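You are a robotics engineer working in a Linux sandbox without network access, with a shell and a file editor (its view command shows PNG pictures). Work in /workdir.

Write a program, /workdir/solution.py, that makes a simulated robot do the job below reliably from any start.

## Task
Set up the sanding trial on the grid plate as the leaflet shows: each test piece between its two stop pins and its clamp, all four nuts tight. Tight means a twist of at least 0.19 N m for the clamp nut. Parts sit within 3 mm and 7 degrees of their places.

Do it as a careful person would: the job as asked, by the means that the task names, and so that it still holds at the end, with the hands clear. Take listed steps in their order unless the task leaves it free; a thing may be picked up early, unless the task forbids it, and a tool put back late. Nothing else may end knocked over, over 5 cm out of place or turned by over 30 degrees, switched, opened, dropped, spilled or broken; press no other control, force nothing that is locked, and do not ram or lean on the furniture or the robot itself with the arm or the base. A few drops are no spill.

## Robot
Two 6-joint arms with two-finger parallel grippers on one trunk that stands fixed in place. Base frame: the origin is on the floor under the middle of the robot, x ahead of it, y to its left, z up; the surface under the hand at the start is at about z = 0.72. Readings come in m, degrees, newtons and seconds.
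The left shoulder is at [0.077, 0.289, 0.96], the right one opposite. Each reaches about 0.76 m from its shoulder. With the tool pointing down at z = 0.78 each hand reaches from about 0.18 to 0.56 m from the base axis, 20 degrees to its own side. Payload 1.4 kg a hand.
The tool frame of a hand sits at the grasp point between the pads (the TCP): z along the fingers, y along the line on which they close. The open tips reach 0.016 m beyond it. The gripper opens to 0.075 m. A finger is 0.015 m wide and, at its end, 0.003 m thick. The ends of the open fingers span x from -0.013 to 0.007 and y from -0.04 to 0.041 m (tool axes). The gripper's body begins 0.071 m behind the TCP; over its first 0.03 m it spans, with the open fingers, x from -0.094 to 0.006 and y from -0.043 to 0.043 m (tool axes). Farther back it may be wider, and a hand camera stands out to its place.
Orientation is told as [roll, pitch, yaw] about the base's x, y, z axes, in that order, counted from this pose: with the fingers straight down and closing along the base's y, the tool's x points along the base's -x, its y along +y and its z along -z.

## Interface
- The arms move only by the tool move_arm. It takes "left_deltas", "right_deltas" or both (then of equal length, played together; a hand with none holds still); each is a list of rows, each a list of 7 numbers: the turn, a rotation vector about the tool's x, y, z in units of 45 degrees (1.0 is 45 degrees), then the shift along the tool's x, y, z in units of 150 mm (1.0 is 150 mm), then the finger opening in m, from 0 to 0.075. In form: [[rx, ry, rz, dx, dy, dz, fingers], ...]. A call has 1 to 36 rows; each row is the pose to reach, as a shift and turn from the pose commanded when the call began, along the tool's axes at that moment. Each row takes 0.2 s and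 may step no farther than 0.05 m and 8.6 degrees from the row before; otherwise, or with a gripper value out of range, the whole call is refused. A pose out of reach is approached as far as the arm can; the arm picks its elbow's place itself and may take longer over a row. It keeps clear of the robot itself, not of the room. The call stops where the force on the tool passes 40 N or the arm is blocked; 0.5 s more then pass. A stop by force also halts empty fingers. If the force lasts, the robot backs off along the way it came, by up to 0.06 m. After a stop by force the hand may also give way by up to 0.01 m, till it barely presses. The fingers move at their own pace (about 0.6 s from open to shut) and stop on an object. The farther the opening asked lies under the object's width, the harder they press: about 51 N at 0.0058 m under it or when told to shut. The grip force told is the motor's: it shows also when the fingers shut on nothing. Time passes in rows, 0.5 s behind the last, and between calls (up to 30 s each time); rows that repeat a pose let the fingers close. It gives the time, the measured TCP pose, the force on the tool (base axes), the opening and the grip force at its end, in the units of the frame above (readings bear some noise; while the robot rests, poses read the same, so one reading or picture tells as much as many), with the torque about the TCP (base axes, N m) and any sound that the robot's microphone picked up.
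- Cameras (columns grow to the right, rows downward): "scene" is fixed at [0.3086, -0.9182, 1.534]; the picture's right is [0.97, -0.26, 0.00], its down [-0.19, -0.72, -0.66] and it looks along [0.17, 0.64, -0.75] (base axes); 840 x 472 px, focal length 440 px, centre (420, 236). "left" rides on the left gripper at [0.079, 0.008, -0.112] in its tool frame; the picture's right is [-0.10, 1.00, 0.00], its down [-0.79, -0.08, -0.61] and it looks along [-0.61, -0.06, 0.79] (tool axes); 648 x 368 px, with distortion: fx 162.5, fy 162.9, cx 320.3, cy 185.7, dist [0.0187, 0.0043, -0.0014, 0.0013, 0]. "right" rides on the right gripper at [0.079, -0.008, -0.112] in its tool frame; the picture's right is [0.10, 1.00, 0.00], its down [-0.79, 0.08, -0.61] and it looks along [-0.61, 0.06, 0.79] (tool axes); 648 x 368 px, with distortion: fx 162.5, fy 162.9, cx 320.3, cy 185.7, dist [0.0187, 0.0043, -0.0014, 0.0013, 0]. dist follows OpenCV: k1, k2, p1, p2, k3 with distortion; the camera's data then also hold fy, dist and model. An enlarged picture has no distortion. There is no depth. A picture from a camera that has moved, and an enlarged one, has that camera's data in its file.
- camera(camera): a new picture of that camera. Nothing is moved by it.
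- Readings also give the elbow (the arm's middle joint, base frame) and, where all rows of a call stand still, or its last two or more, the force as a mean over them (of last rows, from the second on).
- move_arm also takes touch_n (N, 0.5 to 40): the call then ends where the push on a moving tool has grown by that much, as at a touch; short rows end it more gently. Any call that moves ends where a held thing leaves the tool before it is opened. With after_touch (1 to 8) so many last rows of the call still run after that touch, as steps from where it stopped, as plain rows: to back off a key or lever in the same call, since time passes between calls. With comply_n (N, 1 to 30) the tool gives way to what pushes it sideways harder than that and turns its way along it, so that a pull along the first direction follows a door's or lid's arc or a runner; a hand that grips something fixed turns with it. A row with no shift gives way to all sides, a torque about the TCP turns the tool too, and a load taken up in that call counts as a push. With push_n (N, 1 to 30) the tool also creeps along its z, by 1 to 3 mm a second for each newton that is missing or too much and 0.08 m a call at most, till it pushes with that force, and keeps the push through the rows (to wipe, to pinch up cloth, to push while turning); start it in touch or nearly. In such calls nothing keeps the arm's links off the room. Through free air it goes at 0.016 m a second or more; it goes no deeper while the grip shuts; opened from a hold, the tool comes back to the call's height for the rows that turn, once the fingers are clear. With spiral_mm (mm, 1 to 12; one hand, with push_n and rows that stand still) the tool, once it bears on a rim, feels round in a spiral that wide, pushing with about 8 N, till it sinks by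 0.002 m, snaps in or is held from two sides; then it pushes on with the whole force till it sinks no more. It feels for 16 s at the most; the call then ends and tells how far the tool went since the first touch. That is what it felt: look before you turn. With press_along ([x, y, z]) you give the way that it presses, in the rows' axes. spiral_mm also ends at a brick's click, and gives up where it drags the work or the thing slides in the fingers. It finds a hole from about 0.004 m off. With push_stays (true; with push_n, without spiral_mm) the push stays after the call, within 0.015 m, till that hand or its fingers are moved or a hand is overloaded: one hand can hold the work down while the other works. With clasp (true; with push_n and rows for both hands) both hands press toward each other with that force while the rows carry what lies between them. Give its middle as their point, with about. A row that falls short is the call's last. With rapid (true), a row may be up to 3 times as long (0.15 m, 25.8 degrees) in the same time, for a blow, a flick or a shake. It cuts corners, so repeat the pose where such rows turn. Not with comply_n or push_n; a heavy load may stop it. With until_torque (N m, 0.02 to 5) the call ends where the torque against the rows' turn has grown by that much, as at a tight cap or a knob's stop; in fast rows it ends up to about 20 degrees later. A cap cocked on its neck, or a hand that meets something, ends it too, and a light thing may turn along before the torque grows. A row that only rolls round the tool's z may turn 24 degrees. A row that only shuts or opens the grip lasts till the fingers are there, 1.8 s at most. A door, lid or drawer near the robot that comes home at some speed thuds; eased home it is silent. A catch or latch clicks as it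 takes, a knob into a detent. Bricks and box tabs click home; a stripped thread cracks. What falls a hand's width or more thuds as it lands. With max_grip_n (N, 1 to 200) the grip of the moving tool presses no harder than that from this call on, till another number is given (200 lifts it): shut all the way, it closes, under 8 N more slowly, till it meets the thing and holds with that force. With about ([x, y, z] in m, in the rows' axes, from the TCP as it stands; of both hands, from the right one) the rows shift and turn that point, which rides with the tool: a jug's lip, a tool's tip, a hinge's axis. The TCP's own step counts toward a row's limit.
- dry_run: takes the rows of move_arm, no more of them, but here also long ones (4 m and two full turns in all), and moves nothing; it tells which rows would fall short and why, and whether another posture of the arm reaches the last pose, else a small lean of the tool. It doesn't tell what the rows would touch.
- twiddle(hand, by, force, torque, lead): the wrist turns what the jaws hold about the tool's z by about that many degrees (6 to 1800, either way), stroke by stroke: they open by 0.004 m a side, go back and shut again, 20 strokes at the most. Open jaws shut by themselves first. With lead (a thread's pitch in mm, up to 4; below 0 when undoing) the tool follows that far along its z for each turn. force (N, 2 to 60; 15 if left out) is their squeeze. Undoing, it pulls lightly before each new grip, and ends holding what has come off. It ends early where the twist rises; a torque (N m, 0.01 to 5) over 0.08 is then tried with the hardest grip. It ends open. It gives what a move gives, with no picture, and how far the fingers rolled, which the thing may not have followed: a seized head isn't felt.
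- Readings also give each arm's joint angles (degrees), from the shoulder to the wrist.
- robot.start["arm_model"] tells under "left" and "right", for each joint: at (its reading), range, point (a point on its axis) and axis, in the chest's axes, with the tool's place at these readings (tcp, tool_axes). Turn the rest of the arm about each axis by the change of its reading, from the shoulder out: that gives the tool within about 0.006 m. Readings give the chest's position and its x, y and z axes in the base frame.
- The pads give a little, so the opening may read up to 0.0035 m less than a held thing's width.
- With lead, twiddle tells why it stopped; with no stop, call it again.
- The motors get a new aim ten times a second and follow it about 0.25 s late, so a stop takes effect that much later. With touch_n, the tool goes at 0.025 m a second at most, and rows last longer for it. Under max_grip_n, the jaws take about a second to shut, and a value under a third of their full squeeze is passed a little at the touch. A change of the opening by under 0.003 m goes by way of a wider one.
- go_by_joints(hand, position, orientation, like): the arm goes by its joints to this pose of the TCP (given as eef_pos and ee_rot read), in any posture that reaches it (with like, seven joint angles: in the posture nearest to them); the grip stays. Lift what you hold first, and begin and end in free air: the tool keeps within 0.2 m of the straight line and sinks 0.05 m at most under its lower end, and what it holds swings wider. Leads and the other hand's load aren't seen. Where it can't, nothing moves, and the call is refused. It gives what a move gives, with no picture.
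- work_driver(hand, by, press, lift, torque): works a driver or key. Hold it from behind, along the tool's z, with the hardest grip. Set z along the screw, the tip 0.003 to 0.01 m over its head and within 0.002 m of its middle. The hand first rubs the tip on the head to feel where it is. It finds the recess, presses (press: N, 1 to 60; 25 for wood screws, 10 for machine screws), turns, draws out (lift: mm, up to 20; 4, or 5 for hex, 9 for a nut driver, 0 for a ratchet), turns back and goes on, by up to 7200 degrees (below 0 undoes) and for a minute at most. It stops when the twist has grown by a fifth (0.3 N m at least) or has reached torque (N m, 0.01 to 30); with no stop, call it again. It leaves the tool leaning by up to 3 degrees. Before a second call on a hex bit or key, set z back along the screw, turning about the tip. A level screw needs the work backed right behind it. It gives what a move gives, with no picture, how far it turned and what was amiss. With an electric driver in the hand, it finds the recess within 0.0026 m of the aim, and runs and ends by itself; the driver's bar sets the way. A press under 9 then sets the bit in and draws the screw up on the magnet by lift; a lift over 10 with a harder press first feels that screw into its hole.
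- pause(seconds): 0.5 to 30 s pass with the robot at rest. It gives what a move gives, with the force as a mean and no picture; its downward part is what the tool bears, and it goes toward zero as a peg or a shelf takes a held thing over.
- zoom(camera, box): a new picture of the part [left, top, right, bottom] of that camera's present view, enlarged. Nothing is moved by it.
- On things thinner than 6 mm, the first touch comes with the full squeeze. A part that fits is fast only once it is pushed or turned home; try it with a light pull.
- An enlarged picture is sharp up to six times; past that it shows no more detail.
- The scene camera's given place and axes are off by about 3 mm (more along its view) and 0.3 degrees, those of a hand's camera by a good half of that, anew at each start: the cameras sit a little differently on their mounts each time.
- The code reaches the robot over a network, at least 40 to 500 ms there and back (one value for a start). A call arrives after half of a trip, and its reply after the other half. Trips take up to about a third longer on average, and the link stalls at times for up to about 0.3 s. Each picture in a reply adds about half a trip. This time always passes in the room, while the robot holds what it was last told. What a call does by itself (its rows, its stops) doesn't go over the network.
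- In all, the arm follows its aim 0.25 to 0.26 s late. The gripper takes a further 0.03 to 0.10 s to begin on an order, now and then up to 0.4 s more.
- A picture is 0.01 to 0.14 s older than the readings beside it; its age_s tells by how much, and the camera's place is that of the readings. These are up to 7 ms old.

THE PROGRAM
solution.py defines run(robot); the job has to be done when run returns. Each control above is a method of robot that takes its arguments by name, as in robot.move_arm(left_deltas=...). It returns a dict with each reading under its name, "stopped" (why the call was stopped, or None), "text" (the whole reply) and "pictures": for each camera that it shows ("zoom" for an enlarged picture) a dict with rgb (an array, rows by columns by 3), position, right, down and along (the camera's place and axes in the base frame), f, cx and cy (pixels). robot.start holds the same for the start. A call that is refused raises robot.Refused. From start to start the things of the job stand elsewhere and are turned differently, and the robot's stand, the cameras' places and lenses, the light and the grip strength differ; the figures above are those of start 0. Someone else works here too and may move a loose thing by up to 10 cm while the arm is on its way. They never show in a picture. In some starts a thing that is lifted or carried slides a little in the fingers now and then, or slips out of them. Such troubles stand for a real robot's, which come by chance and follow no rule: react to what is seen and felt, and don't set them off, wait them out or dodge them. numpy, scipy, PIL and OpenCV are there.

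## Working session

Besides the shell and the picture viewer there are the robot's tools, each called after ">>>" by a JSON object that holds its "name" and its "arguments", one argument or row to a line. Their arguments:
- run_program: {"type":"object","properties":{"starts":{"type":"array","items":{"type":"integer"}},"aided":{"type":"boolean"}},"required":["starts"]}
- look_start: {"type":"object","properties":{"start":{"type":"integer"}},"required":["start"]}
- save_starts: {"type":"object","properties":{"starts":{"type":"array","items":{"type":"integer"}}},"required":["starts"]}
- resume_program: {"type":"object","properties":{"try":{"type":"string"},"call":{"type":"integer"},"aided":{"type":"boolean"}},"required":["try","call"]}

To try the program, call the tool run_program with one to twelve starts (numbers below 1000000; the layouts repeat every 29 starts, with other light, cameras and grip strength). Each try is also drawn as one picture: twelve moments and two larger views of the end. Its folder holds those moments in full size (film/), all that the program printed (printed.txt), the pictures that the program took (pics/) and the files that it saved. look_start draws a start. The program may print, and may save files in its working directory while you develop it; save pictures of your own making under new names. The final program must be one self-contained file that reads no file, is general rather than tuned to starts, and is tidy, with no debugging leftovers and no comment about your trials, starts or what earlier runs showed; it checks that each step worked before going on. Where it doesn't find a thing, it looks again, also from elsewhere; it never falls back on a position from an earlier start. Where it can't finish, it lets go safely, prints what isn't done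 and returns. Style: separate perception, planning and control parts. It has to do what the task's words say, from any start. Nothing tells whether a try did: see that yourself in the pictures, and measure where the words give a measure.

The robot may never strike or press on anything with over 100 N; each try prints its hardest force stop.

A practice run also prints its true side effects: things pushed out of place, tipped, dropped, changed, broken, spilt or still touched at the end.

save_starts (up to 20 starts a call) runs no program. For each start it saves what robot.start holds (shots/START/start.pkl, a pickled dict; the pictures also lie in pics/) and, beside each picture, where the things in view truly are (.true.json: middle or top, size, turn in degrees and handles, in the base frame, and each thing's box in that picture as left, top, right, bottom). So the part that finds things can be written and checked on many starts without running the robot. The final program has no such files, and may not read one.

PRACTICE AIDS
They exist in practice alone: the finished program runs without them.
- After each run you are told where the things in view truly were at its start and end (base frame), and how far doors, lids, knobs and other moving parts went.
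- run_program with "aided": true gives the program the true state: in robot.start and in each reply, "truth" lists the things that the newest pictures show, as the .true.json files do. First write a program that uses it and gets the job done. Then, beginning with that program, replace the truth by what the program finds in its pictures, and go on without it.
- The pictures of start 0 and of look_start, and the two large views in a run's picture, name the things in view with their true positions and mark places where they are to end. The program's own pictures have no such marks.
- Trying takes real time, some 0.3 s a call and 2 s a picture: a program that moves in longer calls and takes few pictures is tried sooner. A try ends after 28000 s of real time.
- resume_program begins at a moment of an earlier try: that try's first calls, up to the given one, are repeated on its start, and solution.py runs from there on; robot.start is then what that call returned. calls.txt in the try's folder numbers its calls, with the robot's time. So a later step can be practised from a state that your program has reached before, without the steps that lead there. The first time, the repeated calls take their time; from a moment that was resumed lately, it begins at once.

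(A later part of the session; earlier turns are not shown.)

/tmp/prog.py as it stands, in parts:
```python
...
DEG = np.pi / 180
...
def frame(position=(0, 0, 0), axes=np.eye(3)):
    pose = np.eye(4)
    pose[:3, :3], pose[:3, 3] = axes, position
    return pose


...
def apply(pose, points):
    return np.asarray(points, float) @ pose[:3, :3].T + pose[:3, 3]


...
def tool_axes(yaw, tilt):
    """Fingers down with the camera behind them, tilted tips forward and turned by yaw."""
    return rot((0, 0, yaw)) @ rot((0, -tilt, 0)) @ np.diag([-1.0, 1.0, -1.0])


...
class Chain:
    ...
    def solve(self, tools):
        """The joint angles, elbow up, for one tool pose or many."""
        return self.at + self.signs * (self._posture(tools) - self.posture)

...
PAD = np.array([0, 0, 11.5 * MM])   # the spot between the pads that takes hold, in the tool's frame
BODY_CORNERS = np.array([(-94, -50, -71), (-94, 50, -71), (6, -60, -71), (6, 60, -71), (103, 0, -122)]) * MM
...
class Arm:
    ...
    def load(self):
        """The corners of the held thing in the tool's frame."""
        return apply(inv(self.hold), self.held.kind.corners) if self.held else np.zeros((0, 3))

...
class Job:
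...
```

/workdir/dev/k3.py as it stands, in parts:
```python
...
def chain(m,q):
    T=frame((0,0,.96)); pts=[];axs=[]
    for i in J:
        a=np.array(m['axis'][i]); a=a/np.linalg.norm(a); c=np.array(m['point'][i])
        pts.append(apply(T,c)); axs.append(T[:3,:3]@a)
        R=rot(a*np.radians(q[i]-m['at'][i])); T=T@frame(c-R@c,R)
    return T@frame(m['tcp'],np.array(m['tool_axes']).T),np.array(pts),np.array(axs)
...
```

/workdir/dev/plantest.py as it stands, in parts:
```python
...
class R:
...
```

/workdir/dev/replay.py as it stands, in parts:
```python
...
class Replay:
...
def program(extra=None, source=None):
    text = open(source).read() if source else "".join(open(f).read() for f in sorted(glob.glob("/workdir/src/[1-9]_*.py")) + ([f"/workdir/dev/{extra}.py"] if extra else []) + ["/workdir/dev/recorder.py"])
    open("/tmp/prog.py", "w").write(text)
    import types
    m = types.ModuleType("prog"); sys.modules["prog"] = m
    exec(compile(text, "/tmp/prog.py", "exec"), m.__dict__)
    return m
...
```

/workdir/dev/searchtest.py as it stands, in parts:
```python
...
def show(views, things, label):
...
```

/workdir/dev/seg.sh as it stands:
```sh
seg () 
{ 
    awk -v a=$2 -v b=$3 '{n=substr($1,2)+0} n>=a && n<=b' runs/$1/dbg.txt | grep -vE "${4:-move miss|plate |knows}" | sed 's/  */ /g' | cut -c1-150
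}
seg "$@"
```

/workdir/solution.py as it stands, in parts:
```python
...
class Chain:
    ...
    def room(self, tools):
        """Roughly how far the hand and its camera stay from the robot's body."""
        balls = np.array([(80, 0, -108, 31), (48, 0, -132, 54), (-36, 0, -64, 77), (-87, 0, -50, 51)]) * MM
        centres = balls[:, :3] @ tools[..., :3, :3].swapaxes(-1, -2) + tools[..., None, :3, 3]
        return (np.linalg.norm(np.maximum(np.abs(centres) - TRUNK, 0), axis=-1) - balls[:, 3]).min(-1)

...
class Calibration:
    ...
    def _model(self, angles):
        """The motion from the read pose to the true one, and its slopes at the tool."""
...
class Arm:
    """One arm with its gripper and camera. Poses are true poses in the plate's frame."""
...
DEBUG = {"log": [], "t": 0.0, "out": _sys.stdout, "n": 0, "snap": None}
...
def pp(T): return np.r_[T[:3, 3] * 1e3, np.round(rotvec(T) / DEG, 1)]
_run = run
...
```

```bash
cd /workdir && cat > dev/reach.py <<'E'
import sys; sys.path.insert(0,'/workdir/dev')
from plantest import *
start = pickle.load(open(f'/workdir/shots/27/start.pkl', 'rb'))
job = Job(R(start)); c = job.right.chain
print(c.lengths, c.shoulder, "elbow offset", (c.at - c.signs * c.posture)[2] / DEG)
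for z in (0.735, 0.75, 0.78):
  print("pad z", z)
  for tilt in range(0, 95, 10):
    row = []
    for el in (50, 40, 30, 25, 22):
        best = 0
        for r in np.arange(0.3, 0.85, 0.002):
            axes = tool_axes(0, tilt * DEG)
            T = frame(np.array([0.077 + r, -0.289, z]) - axes @ PAD, axes)
            a = c.solve(T)
            if a[2] > el * DEG: best = r; ab = a
        row.append(round(best, 3))
    print("  tilt", tilt, row, np.round(ab / DEG), "body low", round(apply(T, BODY_CORNERS)[:, 2].min(), 3))
E
python3 dev/reach.py; bash dev/seg.sh 042_start27 134 330 "move miss|plate |knows" | cut -c1-150 | grep -v "line up\|settle" | head -120
```

```text
[0.26 0.25 0.07] [ 0.06 -0.3   0.92] elbow offset 13.719297419262224
pad z 0.735
  tilt 0 [np.float64(0.448), np.float64(0.46), np.float64(0.468), np.float64(0.47), np.float64(0.472)] [ 1. 82. 25. 74. 90.  1.] body low 0.817
  tilt 10 [np.float64(0.492), np.float64(0.504), np.float64(0.512), np.float64(0.516), np.float64(0.516)] [ 1. 81. 25. 64. 90.  1.] body low 0.815
  tilt 20 [np.float64(0.536), np.float64(0.548), np.float64(0.556), np.float64(0.56), np.float64(0.56)] [ 1. 81. 26. 53. 90.  1.] body low 0.81
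  tilt 30 [np.float64(0.58), np.float64(0.592), np.float64(0.6), np.float64(0.604), np.float64(0.604)] [ 1. 83. 25. 42. 91.  1.] body low 0.799
  tilt 40 [np.float64(0.62), np.float64(0.632), np.float64(0.64), np.float64(0.644), np.float64(0.644)] [ 1. 84. 26. 29. 91.  1.] body low 0.771
  tilt 50 [np.float64(0.656), np.float64(0.668), np.float64(0.676), np.float64(0.68), np.float64(0.68)] [ 1. 87. 26. 17. 91.  1.] body low 0.742
  tilt 60 [np.float64(0.684), np.float64(0.696), np.float64(0.706), np.float64(0.708), np.float64(0.71)] [ 1. 93. 22.  5. 91.  1.] body low 0.713
  tilt 70 [np.float64(0.704), np.float64(0.716), np.float64(0.724), np.float64(0.728), np.float64(0.728)] [  1.  95.  27. -11.  91.   0.] body low 0.684
  tilt 80 [np.float64(0.712), np.float64(0.726), np.float64(0.734), np.float64(0.736), np.float64(0.738)] [  1. 100.  25. -25.  91.   0.] body low 0.657
  tilt 90 [np.float64(0.71), np.float64(0.722), np.float64(0.732), np.float64(0.734), np.float64(0.736)] [  1. 106.  24. -39.  91.  -0.] body low 0.632
pad z 0.75
  tilt 0 [np.float64(0.446), np.float64(0.458), np.float64(0.468), np.float64(0.47), np.float64(0.472)] [ 1. 81. 22. 77. 90.  1.] body low 0.832
  tilt 10 [np.float64(0.49), np.float64(0.502), np.float64(0.512), np.float64(0.514), np.float64(0.516)] [ 1. 81. 22. 67. 90.  1.] body low 0.83
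  tilt 20 [np.float64(0.536), np.float64(0.548), np.float64(0.556), np.float64(0.558), np.float64(0.56)] [ 1. 80. 24. 56. 90.  1.] body low 0.825
  tilt 30 [np.float64(0.58), np.float64(0.592), np.float64(0.6), np.float64(0.602), np.float64(0.604)] [ 1. 82. 24. 45. 91.  1.] body low 0.814
  tilt 40 [np.float64(0.62), np.float64(0.632), np.float64(0.64), np.float64(0.644), np.float64(0.644)] [ 1. 83. 26. 31. 91.  1.] body low 0.786
  tilt 50 [np.float64(0.656), np.float64(0.668), np.float64(0.678), np.float64(0.68), np.float64(0.682)] [ 1. 87. 22. 20. 91.  1.] body low 0.757
  tilt 60 [np.float64(0.686), np.float64(0.698), np.float64(0.706), np.float64(0.71), np.float64(0.71)] [ 1. 89. 26.  5. 91.  1.] body low 0.728
  tilt 70 [np.float64(0.706), np.float64(0.72), np.float64(0.728), np.float64(0.73), np.float64(0.732)] [ 1. 94. 24. -8. 91.  0.] body low 0.699
  tilt 80 [np.float64(0.718), np.float64(0.73), np.float64(0.738), np.float64(0.74), np.float64(0.742)] [  1.  98.  25. -23.  91.   0.] body low 0.672
  tilt 90 [np.float64(0.716), np.float64(0.728), np.float64(0.736), np.float64(0.74), np.float64(0.74)] [  1. 103.  26. -39.  91.  -0.] body low 0.647
pad z 0.78
  tilt 0 [np.float64(0.444), np.float64(0.456), np.float64(0.464), np.float64(0.466), np.float64(0.468)] [ 1. 77. 24. 79. 90.  1.] body low 0.862
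  tilt 10 [np.float64(0.486), np.float64(0.5), np.float64(0.508), np.float64(0.51), np.float64(0.512)] [ 1. 77. 23. 70. 90.  1.] body low 0.86
  tilt 20 [np.float64(0.532), np.float64(0.544), np.float64(0.552), np.float64(0.556), np.float64(0.556)] [ 1. 76. 26. 58. 90.  1.] body low 0.855
  tilt 30 [np.float64(0.576), np.float64(0.588), np.float64(0.598), np.float64(0.6), np.float64(0.6)] [ 1. 77. 27. 46. 91.  1.] body low 0.844
  tilt 40 [np.float64(0.618), np.float64(0.63), np.float64(0.64), np.float64(0.642), np.float64(0.644)] [ 1. 81. 22. 36. 91.  1.] body low 0.816
  tilt 50 [np.float64(0.656), np.float64(0.668), np.float64(0.678), np.float64(0.68), np.float64(0.682)] [ 1. 84. 22. 24. 91.  1.] body low 0.787
  tilt 60 [np.float64(0.688), np.float64(0.7), np.float64(0.708), np.float64(0.712), np.float64(0.712)] [ 1. 86. 26.  8. 91.  1.] body low 0.758
  tilt 70 [np.float64(0.712), np.float64(0.724), np.float64(0.732), np.float64(0.734), np.float64(0.736)] [ 1. 91. 23. -5. 91.  0.] body low 0.729
  tilt 80 [np.float64(0.724), np.float64(0.736), np.float64(0.744), np.float64(0.748), np.float64(0.748)] [  1.  95.  26. -20.  91.   0.] body low 0.702
  tilt 90 [np.float64(0.724), np.float64(0.738), np.float64(0.746), np.float64(0.748), np.float64(0.75)] [  1. 100.  25. -35.  91.  -0.] body low 0.677
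#134 350s search stop pin [ 191. -307. -10.] 90 0.54 [ 343. -148. 16.] 89 0.73
#134 350s leg right final cost 1.8 tilts [40, 40] yaws -18 15 width 13 27
#139 356s spot [ 1.29 -0.51 -1.03 0.05 -0.01 -0. ] 0.8 z 3.5
#141 358s spot [-0.21 -0.13 0.4 0.01 -0.01 0. ] 0.84 z 3.9
#144 361s spot [-1.07 0.01 -0.31 -0.02 -0.03 0. ] 0.9 z 3.6
#145 363s closed 0.0114 [-3.7 0.9 1.9]
#146 363s hold [-0.77 -0.19 0.14 0.48 -0.04 -0.44] 0.76
#147 366s lifted 0.0114 [-1. -0.1 -1.6]
#150 370s hold [ 0.4 0.04 -0.6 -0.65 0.21 0.57] 0.91
#157 378s sink 4 [-1.28 -0.22 4.09 -0.31 -0.06 -0.15] [-0.9 -0.7 1.1]
#158 380s sink -3 [-1.21 -0.33 0.18 -0.3 -0.05 -0.1 ] [-2.4 0.1 1.3]
#163 384s measured stop pin [ 0.06 0.13 0.12 0.03 -0. 0. ] 0.82
#163 384s STEP stop pin A
#163 384s leg right final cost 2.2 tilts [40, 40] yaws -18 15 width 13 27
#168 390s spot [ 1.52 -0.54 -1.12 0.01 -0. -0. ] 0.84 z 3.4
#170 392s spot [-0.27 -0.13 0.05 0.01 -0.01 -0. ] 0.83 z 3.4
#175 398s spot [-1.15 0.09 0.36 -0.02 -0.03 0. ] 0.89 z 3.8
#176 399s closed 0.0114 [ 2. 0.1 -0.6]
#177 399s hold [-3.15 -0.21 -0.69 0.71 -0.24 -0.56] 0.9
#178 403s lifted 0.0114 [-3.1 1.6 -0.7]
#181 406s hold [ 0.46 0.07 -0.74 -0.52 0.53 0.64] 0.88
#186 414s sink 4 [-1.16 -0.32 3.81 -0.13 -0.16 -0. ] [ 0.1 -0.1 0.2]
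#187 415s sink -3 [-0.74 -0.14 -0.03 -0.12 -0.27 -0.04] [-1.5 -0.5 3.3]
#192 420s measured stop pin [ 0.13 0.07 0.3 0.05 0.01 -0. ] 0.74
#192 420s STEP stop pin B
#192 420s leg right final cost 3.0 tilts [50, 50] yaws -18 -15 width 13 27
#197 425s spot [ 3.56 -1.04 -1.53 0.02 -0. 0. ] 0.76 z 2.9
#199 427s spot [-1.1 0.36 0.15 0. -0.03 0. ] 0.93 z 3.1
#204 432s spot [ 7.33 -1.35 -1.27 0.05 0.04 -0. ] 0.78 z 1.8
#205 434s closed 0.0114 [-3.7 1.4 0.7]
#206 434s hold [-0.06 0.22 0.87 0.15 1.47 -0.17] 0.9
#207 438s lifted 0.0114 [-0.8 0.3 -1.8]
#210 441s hold [ 0.38 -0.06 -0.61 -0.03 2.5 0.05] 0.8
#225 456s sink 4 [ 1.61 1.86 10.64 0.36 -0.9 0.11] [-0.5 -0.6 2.8]
#227 457s hold [ 0.15 0.04 -0.22 0.11 0.1 -0.15] 0.83
#236 466s sink 4 [ 2.69 2.65 10.62 0.66 -1.38 -0.26] [-1.9 -0.4 2.1]
#238 467s hold [ 0.16 -0.04 -0.28 -0.09 0.25 0.12] 0.83
#247 476s sink 4 [ 2.76 1.75 10.62 0.42 -1.1 -0.11] [-0.9 -0.4 2.6]
#249 478s hold [ 0. -0.01 0.05 -0.13 -0.05 0.13] 0.85
#256 485s sink 4 [ 2.5 3.9 10.52 0.41 -1.07 -0.39] [-1.2 -1.3 2.9]
#258 486s hold [ 0. 0. 0.02 0.02 0.03 -0.07] 0.84
#263 492s sink 4 [-0.89 2.56 10.21 0.35 -1.32 -0.15] [-2.5 -0.8 3.3]
#265 494s hold [-0.01 -0.03 0.03 -0.17 -0.05 0.17] 0.84
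#274 502s sink 4 [ 1.52 1.74 10.46 0.42 -1.04 0.02] [-2.4 -1.2 2.8]
#276 504s hold [ 0.05 0.03 -0.11 0.07 0.24 -0.22] 0.82
#291 517s sink 4 [-0.81 5.19 10.3 0.21 -0.98 -0.02] [-1.9 -0.8 2.5]
#293 519s hold [-0.02 -0. 0.09 -0.06 0.07 0.06] 0.73
#300 526s sink 4 [-0.97 2.14 10.46 0.45 -0.88 0.03] [-0.7 -1.4 2. ]
#302 528s hold [ 0.02 0.01 -0.01 0.08 -0.12 -0.03] 0.81
#302 528s !! the stop pin does not go into its place
#302 528s STEP stop pin B
#307 532s hold [-0.05 -0.02 0.14 0. -0.07 0.05] 0.8
#309 537s sink -4 [-2.11 -1.26 -1.6 -0.17 0.14 -0.05] [-2.5 -2.1 2.2]
#315 546s search stop pin [119. 284. -10.] 90 0.77 [123. 287. -9.] 79 0.76
#315 546s leg right [ 80. 258. -9.55 -69.3 69.3 69.3 ] cost 11.2 tilts [35, 35] yaws 36 90 width 13 27
#320 552s spot [-5.86 -4.52 9.22 0.1 -0.12 5.93] 0.43 z -0.3
#320 552s !! the stop pin does not lie as it seemed to
#320 552s STEP stop pin B
#322 554s search stop pin [121. 285. -10.] 90 0.77 [113. 280. 7.] 67 0.76
#322 554s leg right [ 80. 258. -9.55 -69.3 69.3 69.3 ] cost 12.4 tilts [35, 35] yaws 35 90 width 13 27
#327 560s spot [-6.19 -4.61 8.72 0.09 -0.11 4.41] 0.4 z -0.8
#327 560s !! the stop pin does not lie as it seemed to
#327 560s STEP stop pin B
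#329 562s search stop pin [121. 284. -10.] 90 0.77 [116. 280. -4.] 4 0.77
#329 562s leg right [ 80. 258. -9.55 -69.3 69.3 69.3 ] cost 13.6 tilts [35, 35] yaws 35 90 width 13 27
```

View /workdir/runs/042_start27/film.png

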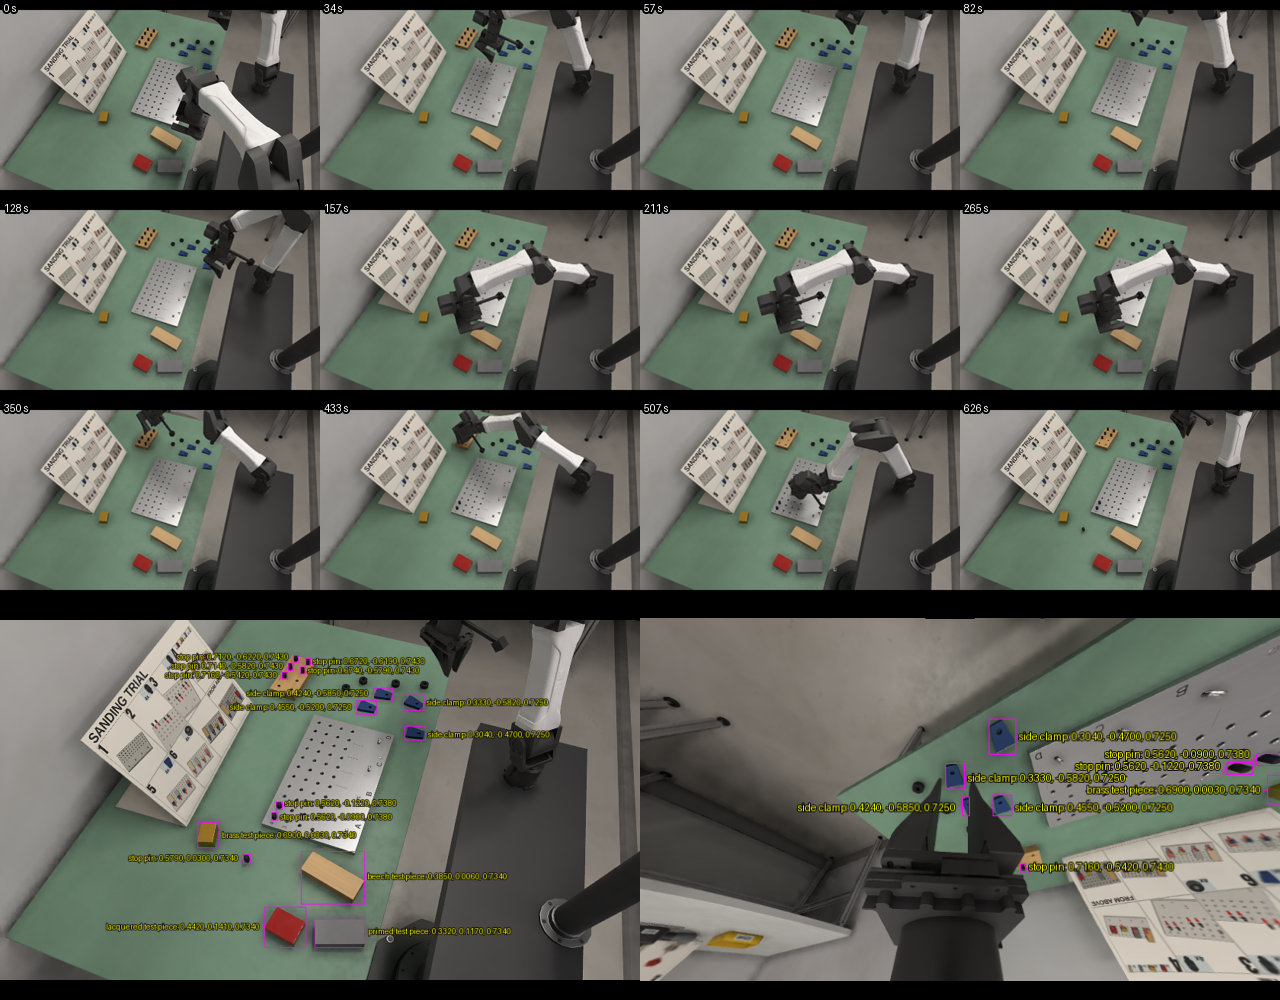

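```bash
cd /workdir && bash dev/seg.sh 042_start22 935 1013 "move miss|plate |knows" | cut -c1-260; grep "out of reach\|fall short" runs/042_start22/dbg.txt | cut -c1-330 | tail -12
```

```text
#937 1287s measured nut [ 0.01 -0.37 0.23 0. -0.02 0. ] 0.59
#938 1289s settle [-0.48 0.57 0.27 0.21 -0.01 -0.15] [-0.5 -1. 1. ]
#940 1291s twist 86 [-0.15 -0.22 0.38] [-0.4 -1.1 -0.3]
#941 1292s twist 81 [ 0.2 -0.23 0.43] [-1.5 0.5 1.3]
#941 1292s stroke 0.36 0.1 [-0.38 -1.69 -0.08 0. 0.94] [-1.5 0.5 1.3] 0.0234
#943 1295s STEP nut C
#944 1296s leg right final cost 0.6 tilts [-10, -10] yaws 15 -30 width 25 39
#949 1302s spot [ 0.13 0.06 -1.08 0.01 -0.01 -0. ] 0.5 z -17.1
#949 1302s !! the nut does not lie as it seemed to
#949 1302s STEP nut C
#955 1315s search nut [ -21. -441. -5.] 47 0.91 [ -19. -440. -8.] 13 0.91
#955 1315s leg right final cost 1.8 tilts [35, -12] yaws -127 -15 width 25 39
#960 1324s spot [-1.31 -0.13 -1.94 -0.01 0.01 -5.38] 0.4 z -12.1
#960 1324s !! the nut does not lie as it seemed to
#960 1324s STEP nut C
#966 1338s search nut [ -19. -440. -8.] 0 0.91 [ -19. -440. -9.] 12 0.91
#966 1338s leg right final cost 0.6 tilts [-10, -10] yaws -126 -30 width 25 39
#971 1348s spot [-0.24 0.25 -0.59 0.01 0. -0. ] 0.74 z -16.6
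#973 1350s spot [ 0.11 0.22 -0.18 0.01 0. 0. ] 0.77 z -16.8
#974 1352s settle [-0.16 -0.15 0.34 0.05 0.09 0.07] [-2.2 2.7 0.6]
#975 1352s spot [ 0.27 0.37 0.14 0.01 -0.02 0. ] 0.66 z -16.6
#976 1353s closed 0.0234 [-0.1 1.1 0.7]
#977 1353s hold [-0.13 0.09 0.28 0.47 0.03 -0.04] 0.77
#978 1357s lifted 0.0232 [ 1.6 -0.8 -1.7]
#979 1357s turns [ 85.44 -84.56]
#982 1365s hold [-2.35 -0.01 2.1 0.9 -0.59 0.27] 0.26
#982 1365s hold2 [-6.18 0.76 7.52 0.61 20.59 -0.54] 0.84
#984 1367s line up 7 [-0.25 -0.24 -5.92 -0.03 0.27 0.13] [-2.9 -1.1 -0.8]
#986 1369s line up 3 [ 0.28 -0.25 -1.51 -0.01 -0.06 0.17] [-1.3 -0.2 -1.2]
#987 1371s sink 2 [ 1.2 0.34 2.37 0. 0.09 -0.11] [-0.5 -0.4 1. ]
#988 1372s twist 80 [ 0.05 -0.02 0.04] [ 0.9 -0.3 0.3]
#989 1378s twist -85 [-0.01 -0.02 -0.11] [-0.5 3.1 0.2]
#992 1380s turns [ 85.44 -84.56]
#996 1388s measured nut [-2.09 -1.31 -7.56 0. -0.01 -0. ] 0.17
#997 1391s settle [ 1.91 0.37 2.04 0.14 -0.23 -0.18] [-0.5 -0.5 1. ]
#998 1392s settle [ 0.96 0.73 1.15 0.03 -0.23 0.09] [-0.7 0.2 -2.1]
#999 1393s settle [-3.33 -1.4 -1.69 -0.29 0.55 0.07] [ 0.3 0.7 -0.4]
#1000 1394s settle [ 0.05 -0.13 0.08 0.13 -0.24 0.12] [-0.7 0. 0.1]
#1002 1397s !! the nut has come off its stud
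#1002 1397s STEP nut C
#1008 1409s >> move_arm ["right hand out of reach, approached as far as the arm can: row 9 (row 9: the arm would meet the robot's body; short by 0.001
#1008 1409s !! the right arm fell short
#1008 1409s STEP nut C
#1013 1417s >> move_arm ["right hand out of reach, approached as far as the arm can: row 9 (row 9: the arm would meet the robot's body; short by 0.001
#1013 1417s !! the right arm fell short
#1013 1417s STEP nut C
#1008 1409s         >> move_arm ["right hand out of reach, approached as far as the arm can: row 9 (row 9: the arm would meet the robot's body; short by 0.001 m and 10.0 degrees)"]
#1013 1417s         >> move_arm ["right hand out of reach, approached as far as the arm can: row 9 (row 9: the arm would meet the robot's body; short by 0.001 m and 8.0 degrees)"]
#1018 1425s         >> move_arm ["right hand out of reach, approached as far as the arm can: row 9 (row 9: the arm would meet the robot's body; short by 0.002 m and 9.0 degrees)"]
#1023 1433s         >> move_arm ["right hand out of reach, approached as far as the arm can: row 9 (row 9: the arm would meet the robot's body; short by 0.001 m and 8.0 degrees)"]
#1028 1441s         >> move_arm ["right hand out of reach, approached as far as the arm can: row 9 (row 9: the arm would meet the robot's body; short by 0.002 m and 7.0 degrees)"]
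#1033 1449s         >> move_arm ["right hand out of reach, approached as far as the arm can: row 9 (row 9: the arm would meet the robot's body; short by 0.002 m and 9.0 degrees)"]
#1038 1457s         >> move_arm ["right hand out of reach, approached as far as the arm can: row 9 (row 9: the arm would meet the robot's body; short by 0.001 m and 7.0 degrees)"]
```

```bash
cd /workdir && grep -E "STEP|leg |turns|!!|out of reach|fall short|stopped" runs/042_start25/dbg.txt | sed 's/  */ /g' | cut -c1-250 | tail -62
```

```text
#325 468s STEP beech test piece A
#325 468s leg right final cost 1.2 tilts [-20, -20] yaws -17 0 width 50 64
#365 514s STEP primed test piece B
#365 514s leg right final cost 2.8 tilts [-10, -10] yaws 7 0 width 50 64
#398 551s STEP brass test piece C
#398 551s leg right [ 180. 140. -16. -0. -0. -150.] cost 4.3 tilts [30, 30] yaws -5 30 width 50 64
#419 581s leg right final cost 0.3 tilts [10, 10] yaws 30 0 width 50 64
#448 612s STEP lacquered test piece D
#448 612s leg right final cost 0.5 tilts [20, 20] yaws 39 0 width 50 64
#475 647s >> move_arm ['stops so far: 1, the hardest at 46 N', "stopped in row 2 (right hand): the force on the tool passed its limit at 46 N (the readings are from after the stop) (hand on the robot's body); the commanded pose is now the measured on
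#475 647s !! the right arm was stopped in row 2 (right hand): the force on the tool passed its limit at 46 N (the readings are from after the stop) (hand on the robot's body); the commanded pose is now the measured one
#475 647s STEP lacquered test piece D
#485 663s leg right final cost 0.7 tilts [0, 0] yaws -1 0 width 50 64
#490 665s !! the lacquered test piece does not lie as it seemed to
#490 665s STEP lacquered test piece D
#496 678s leg right final cost 0.1 tilts [10, 10] yaws -1 0 width 50 64
#537 727s STEP clamp A
#537 727s leg right final cost 3.2 tilts [-10, -10] yaws -15 0 width 27 41
#567 764s STEP clamp B
#567 764s leg right final cost 1.4 tilts [-10, -10] yaws -14 0 width 27 41
#605 808s STEP clamp C
#605 808s leg right final cost 1.6 tilts [-10, -10] yaws 25 0 width 27 41
#637 846s STEP clamp D
#637 846s leg right [ -60. -251.15 -16. -0. -0. -90. ] cost 4.6 tilts [0, 0] yaws -82 0 width 49 63
#657 879s leg right final cost 1.5 tilts [-10, -10] yaws -90 0 width 27 41
#707 932s STEP nut A
#707 932s leg right final cost 0.0 tilts [0, 0] yaws -60 45 width 25 39
#721 950s turns [123.21 -71.79]
#725 960s >> move_arm ["right hand out of reach, approached as far as the arm can: row 3 (row 3: the arm would meet the robot's body; short by 0.006 m and 0.0 degrees)", 'stops so far: 1, the hardest at 46 N']
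#725 960s !! the right arm fell short
#725 960s STEP nut A
#735 979s leg left final cost 0.0 tilts [0, 0] yaws -73 -60 width 25 39
#748 996s turns [ 50.43 -119.57]
#758 1015s >> move_arm ['stops so far: 1, the hardest at 46 N', 'stopped in row 24 (left hand): the torque grew by the amount asked; the commanded pose is now the measured one']
#762 1019s turns [ 50.42 -114.58]
#888 1274s >> move_arm ['stops so far: 1, the hardest at 46 N', 'stopped in row 6 (left hand): the torque grew by the amount asked; the commanded pose is now the measured one']
#892 1279s STEP nut B
#894 1287s leg right final cost 0.0 tilts [0, 0] yaws -30 45 width 25 39
#908 1301s turns [119.73 -90.27]
#914 1312s >> move_arm ["right hand out of reach, approached as far as the arm can: row 2 (row 2: the arm would meet the robot's body; short by 0.003 m and 0.0 degrees)", 'stops so far: 1, the hardest at 46 N']
#914 1312s !! the right arm fell short
#914 1312s STEP nut B
#924 1326s leg right final cost 0.1 tilts [0, 0] yaws 90 45 width 25 39
#939 1343s turns [119.73 -90.27]
#947 1351s >> move_arm ["right hand out of reach, approached as far as the arm can: row 2 (row 2: the arm would meet the robot's body; short by 0.005 m and 0.0 degrees)", 'stops so far: 1, the hardest at 46 N']
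#947 1351s !! the right arm fell short
#947 1351s STEP nut B
#957 1367s leg right final cost 0.1 tilts [0, 0] yaws 90 45 width 25 39
#970 1381s turns [119.74 -90.26]
#1034 1449s >> dry_run ["right hand would fall short: row 17 (row 17: the arm would meet the robot's body; short by 0.007 m and 1.0 degrees; another posture of the arm reaches the last pose)"]
#1035 1449s turns [109.8 -80.2]
#1138 1670s >> move_arm ['stops so far: 1, the hardest at 46 N', 'stopped in row 11 (right hand): the torque grew by the amount asked; the commanded pose is now the measured one']
#1143 1676s STEP nut C
#1144 1678s leg right final cost 0.1 tilts [0, 0] yaws -60 45 width 25 39
#1158 1695s turns [ 99.07 -100.93]
#1173 1721s turns [ 99.06 -100.94]
#1266 1928s >> move_arm ['stops so far: 1, the hardest at 46 N', 'stopped in row 25 (right hand): the torque grew by the amount asked; the commanded pose is now the measured one']
#1269 1932s STEP nut D
#1270 1934s leg right final cost 0.0 tilts [0, 0] yaws -45 -45 width 25 39
#1284 1950s turns [ 93.64 -121.36]
#1299 1975s turns [ 93.63 -121.37]
#1396 2192s >> move_arm ['stops so far: 1, the hardest at 46 N', 'stopped in row 7 (right hand): the torque grew by the amount asked; the commanded pose is now the measured one']
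```

```bash
cd /workdir && bash dev/seg.sh 042_start25 448 497 "plate |knows" | cut -c1-150 | tail -42 | head -34; cat dev/paths.py; cat dev/show.py | head -30
```

```text
#464 636s move miss [-0.1 0.75 0.17 0.19 0.12 0.31] way 18 [0.3 1.5 3.8]
#465 638s move miss [-2.06 -1.65 4.02 -0.47 0.73 -0.27] way 14 [-0.5 1.9 7.7]
#466 638s line up 7 [ 8.55 1.94 -10.56 0.46 -0.74 0.34] [-0.5 1.9 7.7]
#467 640s move miss [-8.34 -2.83 4.49 -0.95 2.36 -0.4 ] way 10 [ 3.1 -1.8 11.3]
#468 640s line up 3 [11.84 3.41 -5.85 0.92 -2.41 0.54] [ 3.1 -1.8 11.3]
#469 642s move miss [-12.38 -2.29 3.89 -1.67 3.83 0.26] way 13 [-0.7 -0.2 24.8]
#470 642s line up 0 [14.67 3.37 -1.22 1.68 -3.93 0.09] [-0.7 -0.2 24.8]
#471 644s move miss [-12.39 -3.17 4.37 -1.55 3.88 -0.23] way 13 [ 5.2 0.7 30.5]
#472 644s line up -0.7 [14.82 4.03 -0.9 1.56 -4.01 0.46] [ 5.2 0.7 30.5]
#473 646s move miss [-4.54 -1.32 1.24 -0.17 1.44 -0.78] way 8 [11. -1. 31.9]
#474 646s line up 7 [10.24 2.9 -7.89 0.31 -1.2 0.9 ] [11. -1. 31.9]
#475 647s >> move_arm ['stops so far: 1, the hardest at 46 N', "stopped in row 2 (right hand): the force on the tool passed its limit at 46 N (the rea
#475 647s !! the right arm was stopped in row 2 (right hand): the force on the tool passed its limit at 46 N (the readings are from after the stop) (h
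#475 647s STEP lacquered test piece D
#476 649s >> move_arm ['stops so far: 1, the hardest at 46 N']
#476 649s move miss [ 9.77 3.13 -1.5 1.27 -3.33 0.24] way 31 [-0.3 1.1 -2.3]
#478 652s >> move_arm ['stops so far: 1, the hardest at 46 N']
#478 652s move miss [-2.32 -1.63 0.09 0.15 -0.01 -0.05] way 202 [-3.3 0.7 -0.2]
#480 652s hold [ 0.11 -0.03 -0.13 0.04 0.02 0.01] 0.96
#481 655s >> move_arm ['stops so far: 1, the hardest at 46 N']
#481 655s move miss [ 1.23 -0.79 0.43 0.15 -0.03 0.01] way 50 [-0.1 -0.5 0.3]
#482 657s >> move_arm ['stops so far: 1, the hardest at 46 N']
#482 657s move miss [ 1.16 -0.01 2.61 -0.01 -0. -0.01] way 11 [-0.9 0.4 2.2]
#482 657s sink -4 [ 2.43 -0.82 -1.4 0.14 -0.03 0.02] [-0.9 0.4 2.2]
#483 659s >> move_arm ['stops so far: 1, the hardest at 46 N']
#484 660s >> move_arm ['stops so far: 1, the hardest at 46 N']
#485 663s >> move_arm ['stops so far: 1, the hardest at 46 N']
#485 663s move miss [ 1.56 0.85 0.2 -0.31 -0.15 -0.26] way 52 [10. -2.9 -1.4]
#485 663s leg right final cost 0.7 tilts [0, 0] yaws -1 0 width 50 64
#488 665s >> move_arm ['stops so far: 1, the hardest at 46 N']
#488 665s move miss [-5.89 1.22 -6.78 0.41 2.12 -0.05] way 7 [12.9 -2.7 0.6]
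#490 665s spot [-0.17 -3.31 1.58 0.01 0.01 0.36] 0.3 z -14.6
#490 665s !! the lacquered test piece does not lie as it seemed to
#490 665s STEP lacquered test piece D
"""paths.py RUN call…: the planned true path of some moves."""
import sys; sys.path.insert(0,'/workdir/dev')
from replay import *
folder = sorted(glob.glob("/workdir/runs/" + sys.argv[1] + "*"))[0]; calls = [int(a) for a in sys.argv[2:]]
m = program(source=folder + "/solution.py"); m.DEBUG["out"] = open("/tmp/show.txt", "w")
path = m.Arm._path
def path2(self, goals, step, within):
    poses = path(self, goals, step, within)
    if m.DEBUG["n"] + 1 in calls and step != 0.1:
        print("call", m.DEBUG["n"] + 1, self.side, "grip", self.grip, "aim-read", m.tw(m.twist_between(self.read, self.drive.aim, self.read[:3, 3])).round(1))
        for p in [self.read] + poses:
            a = self.chain.solve(p); t = self.calibration._model(a)[0] @ p
            tips = m.apply(t, [(x * 1e-3, s * self.grip / 2, 0.016) for x in (-6, 6) for s in (-1, 1)])
            body = m.apply(t, m.hand_points(self.grip, self.grip))
            print("  ", np.round(t[:3, 3] * 1e3), "low", round(m.lowest(t, self.load) * 1e3), "tips", np.round(tips[:, 2] * 1e3), "hand", np.round(body[body[:, 2].argmin()] * 1e3), np.round(a / m.DEG))
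    return poses
m.Arm._path = path2
try: m._run(Replay(folder, m.DEBUG, stop=max(calls)))
except End as e: print(e)
"""show.py RUN call call ... : replays a try with its own source and draws the fits made on these pictures."""
import sys; sys.path.insert(0,'/workdir/dev')
from replay import *
import io, contextlib
def collect(folder, want, current="current" in sys.argv):
    m = program() if current else program(source=folder + "/solution.py")
    got = {}; m.DEBUG["out"] = open("/tmp/show.txt", "w")
    look, refine = m.Arm.look, m.refine
    def look2(self, *a, **k):
        v = look(self, *a, **k); v.n = m.DEBUG["n"]
        if want(v.n): got[v.n] = {"view": v, "fits": [], "tool": self.pose, "opening": self.opening, "arm": self}
        return v
    def refine2(view, thing, *a, **k):
        r = refine(view, thing, *a, **k)
        if getattr(view, "n", None) in got: got[view.n]["fits"].append((view, m.Thing(thing.kind, thing.pose.copy()), m.Thing(r.kind, r.pose.copy(), r.score)))
        return r
    m.Arm.look, m.refine = look2, refine2
    return m, got
if __name__ == "__main__":
    folder = sorted(glob.glob("/workdir/runs/" + sys.argv[1] + "*"))[0]; calls = [int(a) for a in sys.argv[2:] if a.isdigit()]
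    m, got = collect(folder, lambda n: n in calls)
    with contextlib.redirect_stdout(io.StringIO()):
        try: m._run(Replay(folder, m.DEBUG, stop=max(calls)))
        except (End, m.Trouble) as e: pass
    ims = []
    for n in calls:
        if n not in got: print("no picture at", n); continue
        g = got[n]; v = g["view"]; im = draw(v, [], gamma=.65)
        if "raw" not in sys.argv:
            hid = g["fits"][-1][0].hidden if len(g["fits"]) == 1 else v.hidden
```

View /workdir/runs/042_start25/film.png

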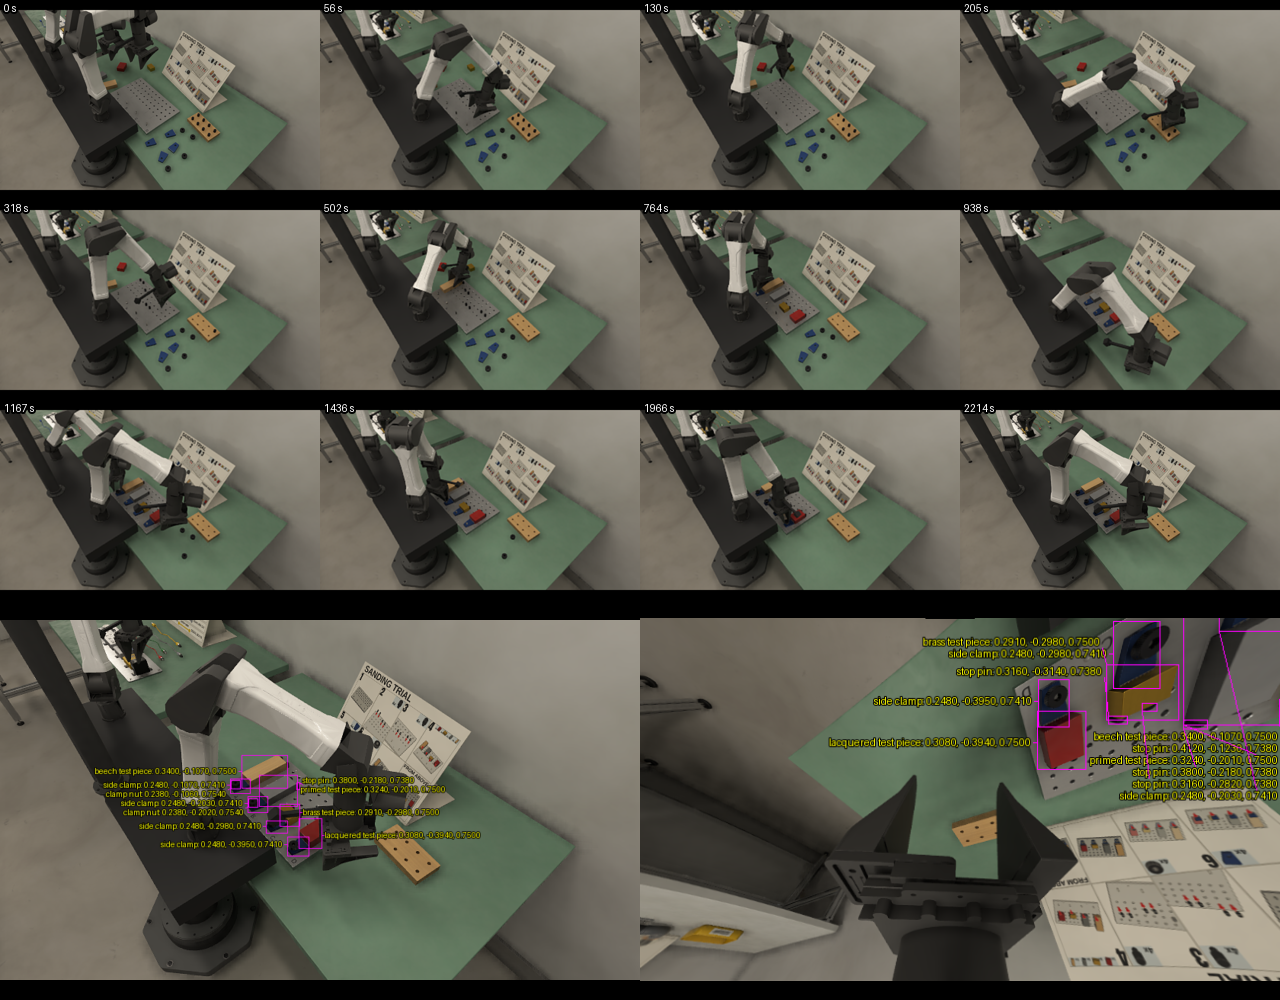

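```bash
cd /workdir && cat > dev/rooms.py <<'E'
"""rooms.py RUN call…: the room of the hand at these calls, read and true, and along the rows sent."""
import sys; sys.path.insert(0,'/workdir/dev')
from replay import *
folder = sorted(glob.glob("/workdir/runs/" + sys.argv[1] + "*"))[0]; calls = [int(a) for a in sys.argv[2:]]
m = program(source=folder + "/solution.py"); m.DEBUG["out"] = open("/tmp/show.txt", "w")
np.set_printoptions(precision=1, suppress=True, linewidth=200)
rows = m.Arm._rows
def rows2(self, base, poses):
    if m.DEBUG["n"] + 1 in calls:
        print("call", m.DEBUG["n"] + 1, self.side, "plate", m.pp(self.calibration.plate), "zero", self.calibration.state[self.calibration.ZERO] / m.DEG)
        for k, p in enumerate([self.read] + list(poses)):
            a = self.chain.solve(p); t = self.calibration.plate @ self.calibration._model(a)[0] @ p
            if k < 12 or k == len(poses): print("  ", k, "read", p[:3, 3] * 1e3, "room", round(self.chain.room(p) * 1e3), "true", t[:3, 3] * 1e3, "room", round(self.chain.room(t) * 1e3), "cam", (t @ self.mount)[:3, 3] * 1e3, np.round(a / m.DEG))
    return rows(self, base, poses)
m.Arm._rows = rows2
try: m._run(Replay(folder, m.DEBUG, stop=max(calls)))
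except End as e: print(e)
E
(python3 dev/rooms.py 042_start25 464 465 467 471 725 914 > /tmp/r25.txt &  python3 dev/rooms.py 042_start27 57 > /tmp/r27.txt; wait); cat /tmp/r25.txt /tmp/r27.txt
```

```text
call 464 right plate [ 336.5 -256.1  729.7   -0.     0.6   -0.1] zero [-0.3  0.1 -0.4 -5.5  0.7 -2.8]
   0 read [ 307.8 -387.8  793.6] room 29 true [ 327.3 -400.4  790.5] room 33 cam [ 218.5 -409.5  872.2] [-21.  12. 138.  17.  82. -17.]
   1 read [ 302.6 -387.7  786.1] room 20 true [ 322.1 -400.6  783.1] room 26 cam [ 213.1 -410.   864.5] [-22.  12. 139.  15.  82. -18.]
   2 read [ 296.7 -387.3  779. ] room 11 true [ 316.2 -400.4  776. ] room 18 cam [ 207.4 -409.8  857.7] [-22.  13. 141.  13.  82. -18.]
   3 read [ 296.7 -387.3  779. ] room 11 true [ 316.2 -400.4  776. ] room 18 cam [ 207.4 -409.8  857.7] [-22.  13. 141.  13.  82. -18.]
call 465 right plate [ 336.5 -256.1  729.7   -0.     0.6   -0.1] zero [-0.3  0.1 -0.4 -5.5  0.7 -2.8]
   0 read [ 295.9 -386.3  779.6] room 12 true [ 315.5 -399.3  776.5] room 18 cam [ 207.3 -409.3  858.9] [-22.  13. 141.  14.  82. -18.]
   1 read [ 296.9 -386.6  774.4] room 9 true [ 316.5 -399.7  771.4] room 18 cam [ 207.9 -409.5  853.3] [-22.  14. 141.  12.  82. -18.]
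   2 read [ 297.2 -386.7  769.6] room 8 true [ 316.9 -399.8  766.7] room 18 cam [ 208.2 -409.2  848.6] [-22.  15. 142.  11.  82. -18.]
   3 read [ 297.5 -386.8  764.9] room 7 true [ 317.2 -400.1  762. ] room 19 cam [ 208.5 -409.   843.8] [-22.  16. 142.   9.  82. -18.]
   4 read [ 297.5 -386.8  764.9] room 7 true [ 317.2 -400.1  762. ] room 19 cam [ 208.5 -409.   843.8] [-22.  16. 142.   9.  82. -18.]
call 467 right plate [ 336.5 -256.1  729.8   -0.     0.6   -0.1] zero [-0.3  0.  -0.4 -5.5  0.7 -2.8]
   0 read [ 294.9 -388.4  769.4] room 7 true [ 314.5 -401.7  766.2] room 17 cam [ 207.  -409.5  849.8] [-22.  15. 141.  11.  83. -18.]
   1 read [ 299.5 -386.2  765.1] room 9 true [ 318.9 -400.2  762.1] room 21 cam [ 210.5 -408.9  844.4] [-22.  17. 141.  10.  82. -18.]
   2 read [ 303.2 -385.2  761.3] room 12 true [ 322.7 -399.2  758.4] room 24 cam [ 213.7 -408.6  839.8] [-22.  18. 141.   8.  82. -18.]
   3 read [ 303.2 -385.2  761.3] room 12 true [ 322.7 -399.2  758.4] room 24 cam [ 213.7 -408.6  839.8] [-22.  18. 141.   8.  82. -18.]
call 471 right plate [ 336.5 -256.2  729.8   -0.1    0.6   -0.1] zero [-0.3  0.  -0.4 -5.5  0.8 -2.8]
   0 read [ 290.8 -388.5  762.4] room 7 true [ 309.5 -402.7  758.1] room 17 cam [ 206.9 -409.2  847.7] [-21.  18. 140.  12.  85. -18.]
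   1 read [ 295.2 -387.9  760.3] room 8 true [ 314.5 -401.2  756.4] room 19 cam [ 209.6 -408.7  843.3] [-21.  18. 140.  11.  84. -18.]
   2 read [ 299.4 -387.4  758.9] room 10 true [ 318.8 -400.7  755.4] room 22 cam [ 211.9 -408.9  839.6] [-22.  18. 141.   9.  83. -18.]
   3 read [ 303.7 -386.9  757.4] room 12 true [ 323.1 -400.2  754.3] room 24 cam [ 214.2 -409.1  836. ] [-22.  19. 141.   8.  82. -17.]
   4 read [ 303.7 -386.9  757.4] room 12 true [ 323.1 -400.2  754.3] room 24 cam [ 214.2 -409.1  836. ] [-22.  19. 141.   8.  82. -17.]
call 725 right plate [ 336.6 -256.8  730.3   -0.     0.6   -0.2] zero [-0.4 -0.1 -0.4 -5.5  0.7 -2.8]
   0 read [ 245.4 -131.1  799.9] room -3 true [ 263.9 -115.5  793.3] room 9 cam [ 310.6 -174.1  907.2] [ 52.  18. 130.  37.  90. -68.]
   1 read [ 242.9 -130.5  794.6] room -6 true [ 261.4 -114.7  788. ] room 7 cam [ 309.4 -172.7  901.7] [ 52.  19. 130.  36.  90. -68.]
   2 read [ 241.6 -129.9  790.8] room -7 true [ 260.2 -114.   784.2] room 5 cam [ 308.6 -171.9  897.8] [ 53.  19. 130.  35.  90. -68.]
   3 read [ 240.3 -129.3  787. ] room -9 true [ 258.9 -113.2  780.4] room 3 cam [ 307.8 -171.1  893.9] [ 53.  20. 131.  35.  90. -68.]
   4 read [ 240.3 -129.3  787. ] room -9 true [ 258.9 -113.2  780.4] room 3 cam [ 307.8 -171.1  893.9] [ 53.  20. 131.  35.  90. -68.]
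The nut at A is tightened to 0.39 N m
call 914 right plate [ 336.7 -256.9  730.3   -0.     0.6   -0.3] zero [-0.4 -0.1 -0.4 -5.5  0.7 -2.8]
   0 read [ 240.  -218.7  788.2] room -5 true [ 261.5 -207.1  783.4] room 10 cam [ 305.2 -269.9  896.3] [ 37.   8. 146.  30.  90. -80.]
   1 read [ 238.5 -220.6  784.3] room -6 true [ 260.2 -208.7  779.4] room 9 cam [ 304.4 -271.2  892.3] [ 36.   9. 147.  29.  90. -80.]
   2 read [ 237.5 -222.   781.4] room -7 true [ 259.3 -210.   776.4] room 8 cam [ 303.7 -272.1  889.4] [ 36.   9. 147.  28.  90. -80.]
   3 read [ 237.5 -222.   781.4] room -7 true [ 259.3 -210.   776.4] room 8 cam [ 303.7 -272.1  889.4] [ 36.   9. 147.  28.  90. -80.]
stop
call 57 right plate [ 447.3 -256.2  727.2    0.     1.1   -0.7] zero [-0.3  0.7 -0.3  2.5  1.1 -0.2]
   0 read [421.9 -14.8 839.1] room 186 true [409.1 -28.4 825.8] room 173 cam [335.6  -6.3 944.7] [33. 51. 64. 62. 87. 55.]
   1 read [426.7 -32.2 848.9] room 194 true [413.6 -45.3 835.7] room 181 cam [339.4 -23.7 954.3] [31. 48. 67. 62. 87. 53.]
   2 read [431.5 -71.3 853.4] room 200 true [417.2 -83.4 841. ] room 187 cam [343.  -61.  959.3] [26. 44. 73. 60. 88. 49.]
   3 read [ 431.6 -110.1  852.8] room 199 true [ 416.3 -121.1  841.2] room 186 cam [341.9 -97.9 959.4] [22. 40. 79. 57. 88. 45.]
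   4 read [ 427.1 -147.6  852.3] room 194 true [ 410.9 -157.5  841.4] room 181 cam [ 336.6 -133.7  959.5] [18. 36. 86. 55. 88. 41.]
   5 read [ 418.3 -183.5  851.9] room 186 true [ 401.3 -192.2  841.7] room 173 cam [ 327.1 -167.9  959.8] [13. 32. 92. 52. 88. 36.]
   6 read [ 405.5 -217.5  851.4] room 175 true [ 387.9 -224.7  842. ] room 162 cam [ 313.8 -200.   960. ] [ 9. 29. 98. 50. 88. 32.]
   7 read [ 387.1 -252.2  850.9] room 160 true [ 368.9 -257.9  842.3] room 147 cam [ 295.  -232.6  960.4] [  4.  24. 105.  48.  89.  28.]
   8 read [ 364.7 -283.3  850.4] room 142 true [ 346.1 -287.4  842.6] room 131 cam [ 272.5 -261.6  960.7] [ -1.  20. 112.  46.  89.  23.]
   9 read [ 338.9 -310.3  849.9] room 123 true [ 320.1 -312.8  842.9] room 113 cam [ 246.8 -286.5  961. ] [ -6.  15. 118.  44.  89.  19.]
   10 read [ 307.6 -334.8  849.4] room 104 true [ 288.7 -335.5  843.1] room 96 cam [ 215.8 -308.7  961.4] [-11.  10. 125.  43.  89.  14.]
   11 read [ 274.1 -353.6  848.9] room 88 true [ 255.3 -352.5  843.4] room 71 cam [ 182.7 -325.2  961.8] [-16.   4. 131.  42.  89.   9.]
   15 read [ 213.9 -372.1  836.1] room 30 true [ 195.6 -368.   831.9] room 14 cam [ 123.7 -340.   950.5] [-26.  -5. 144.  39.  90.   0.]
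stop
```

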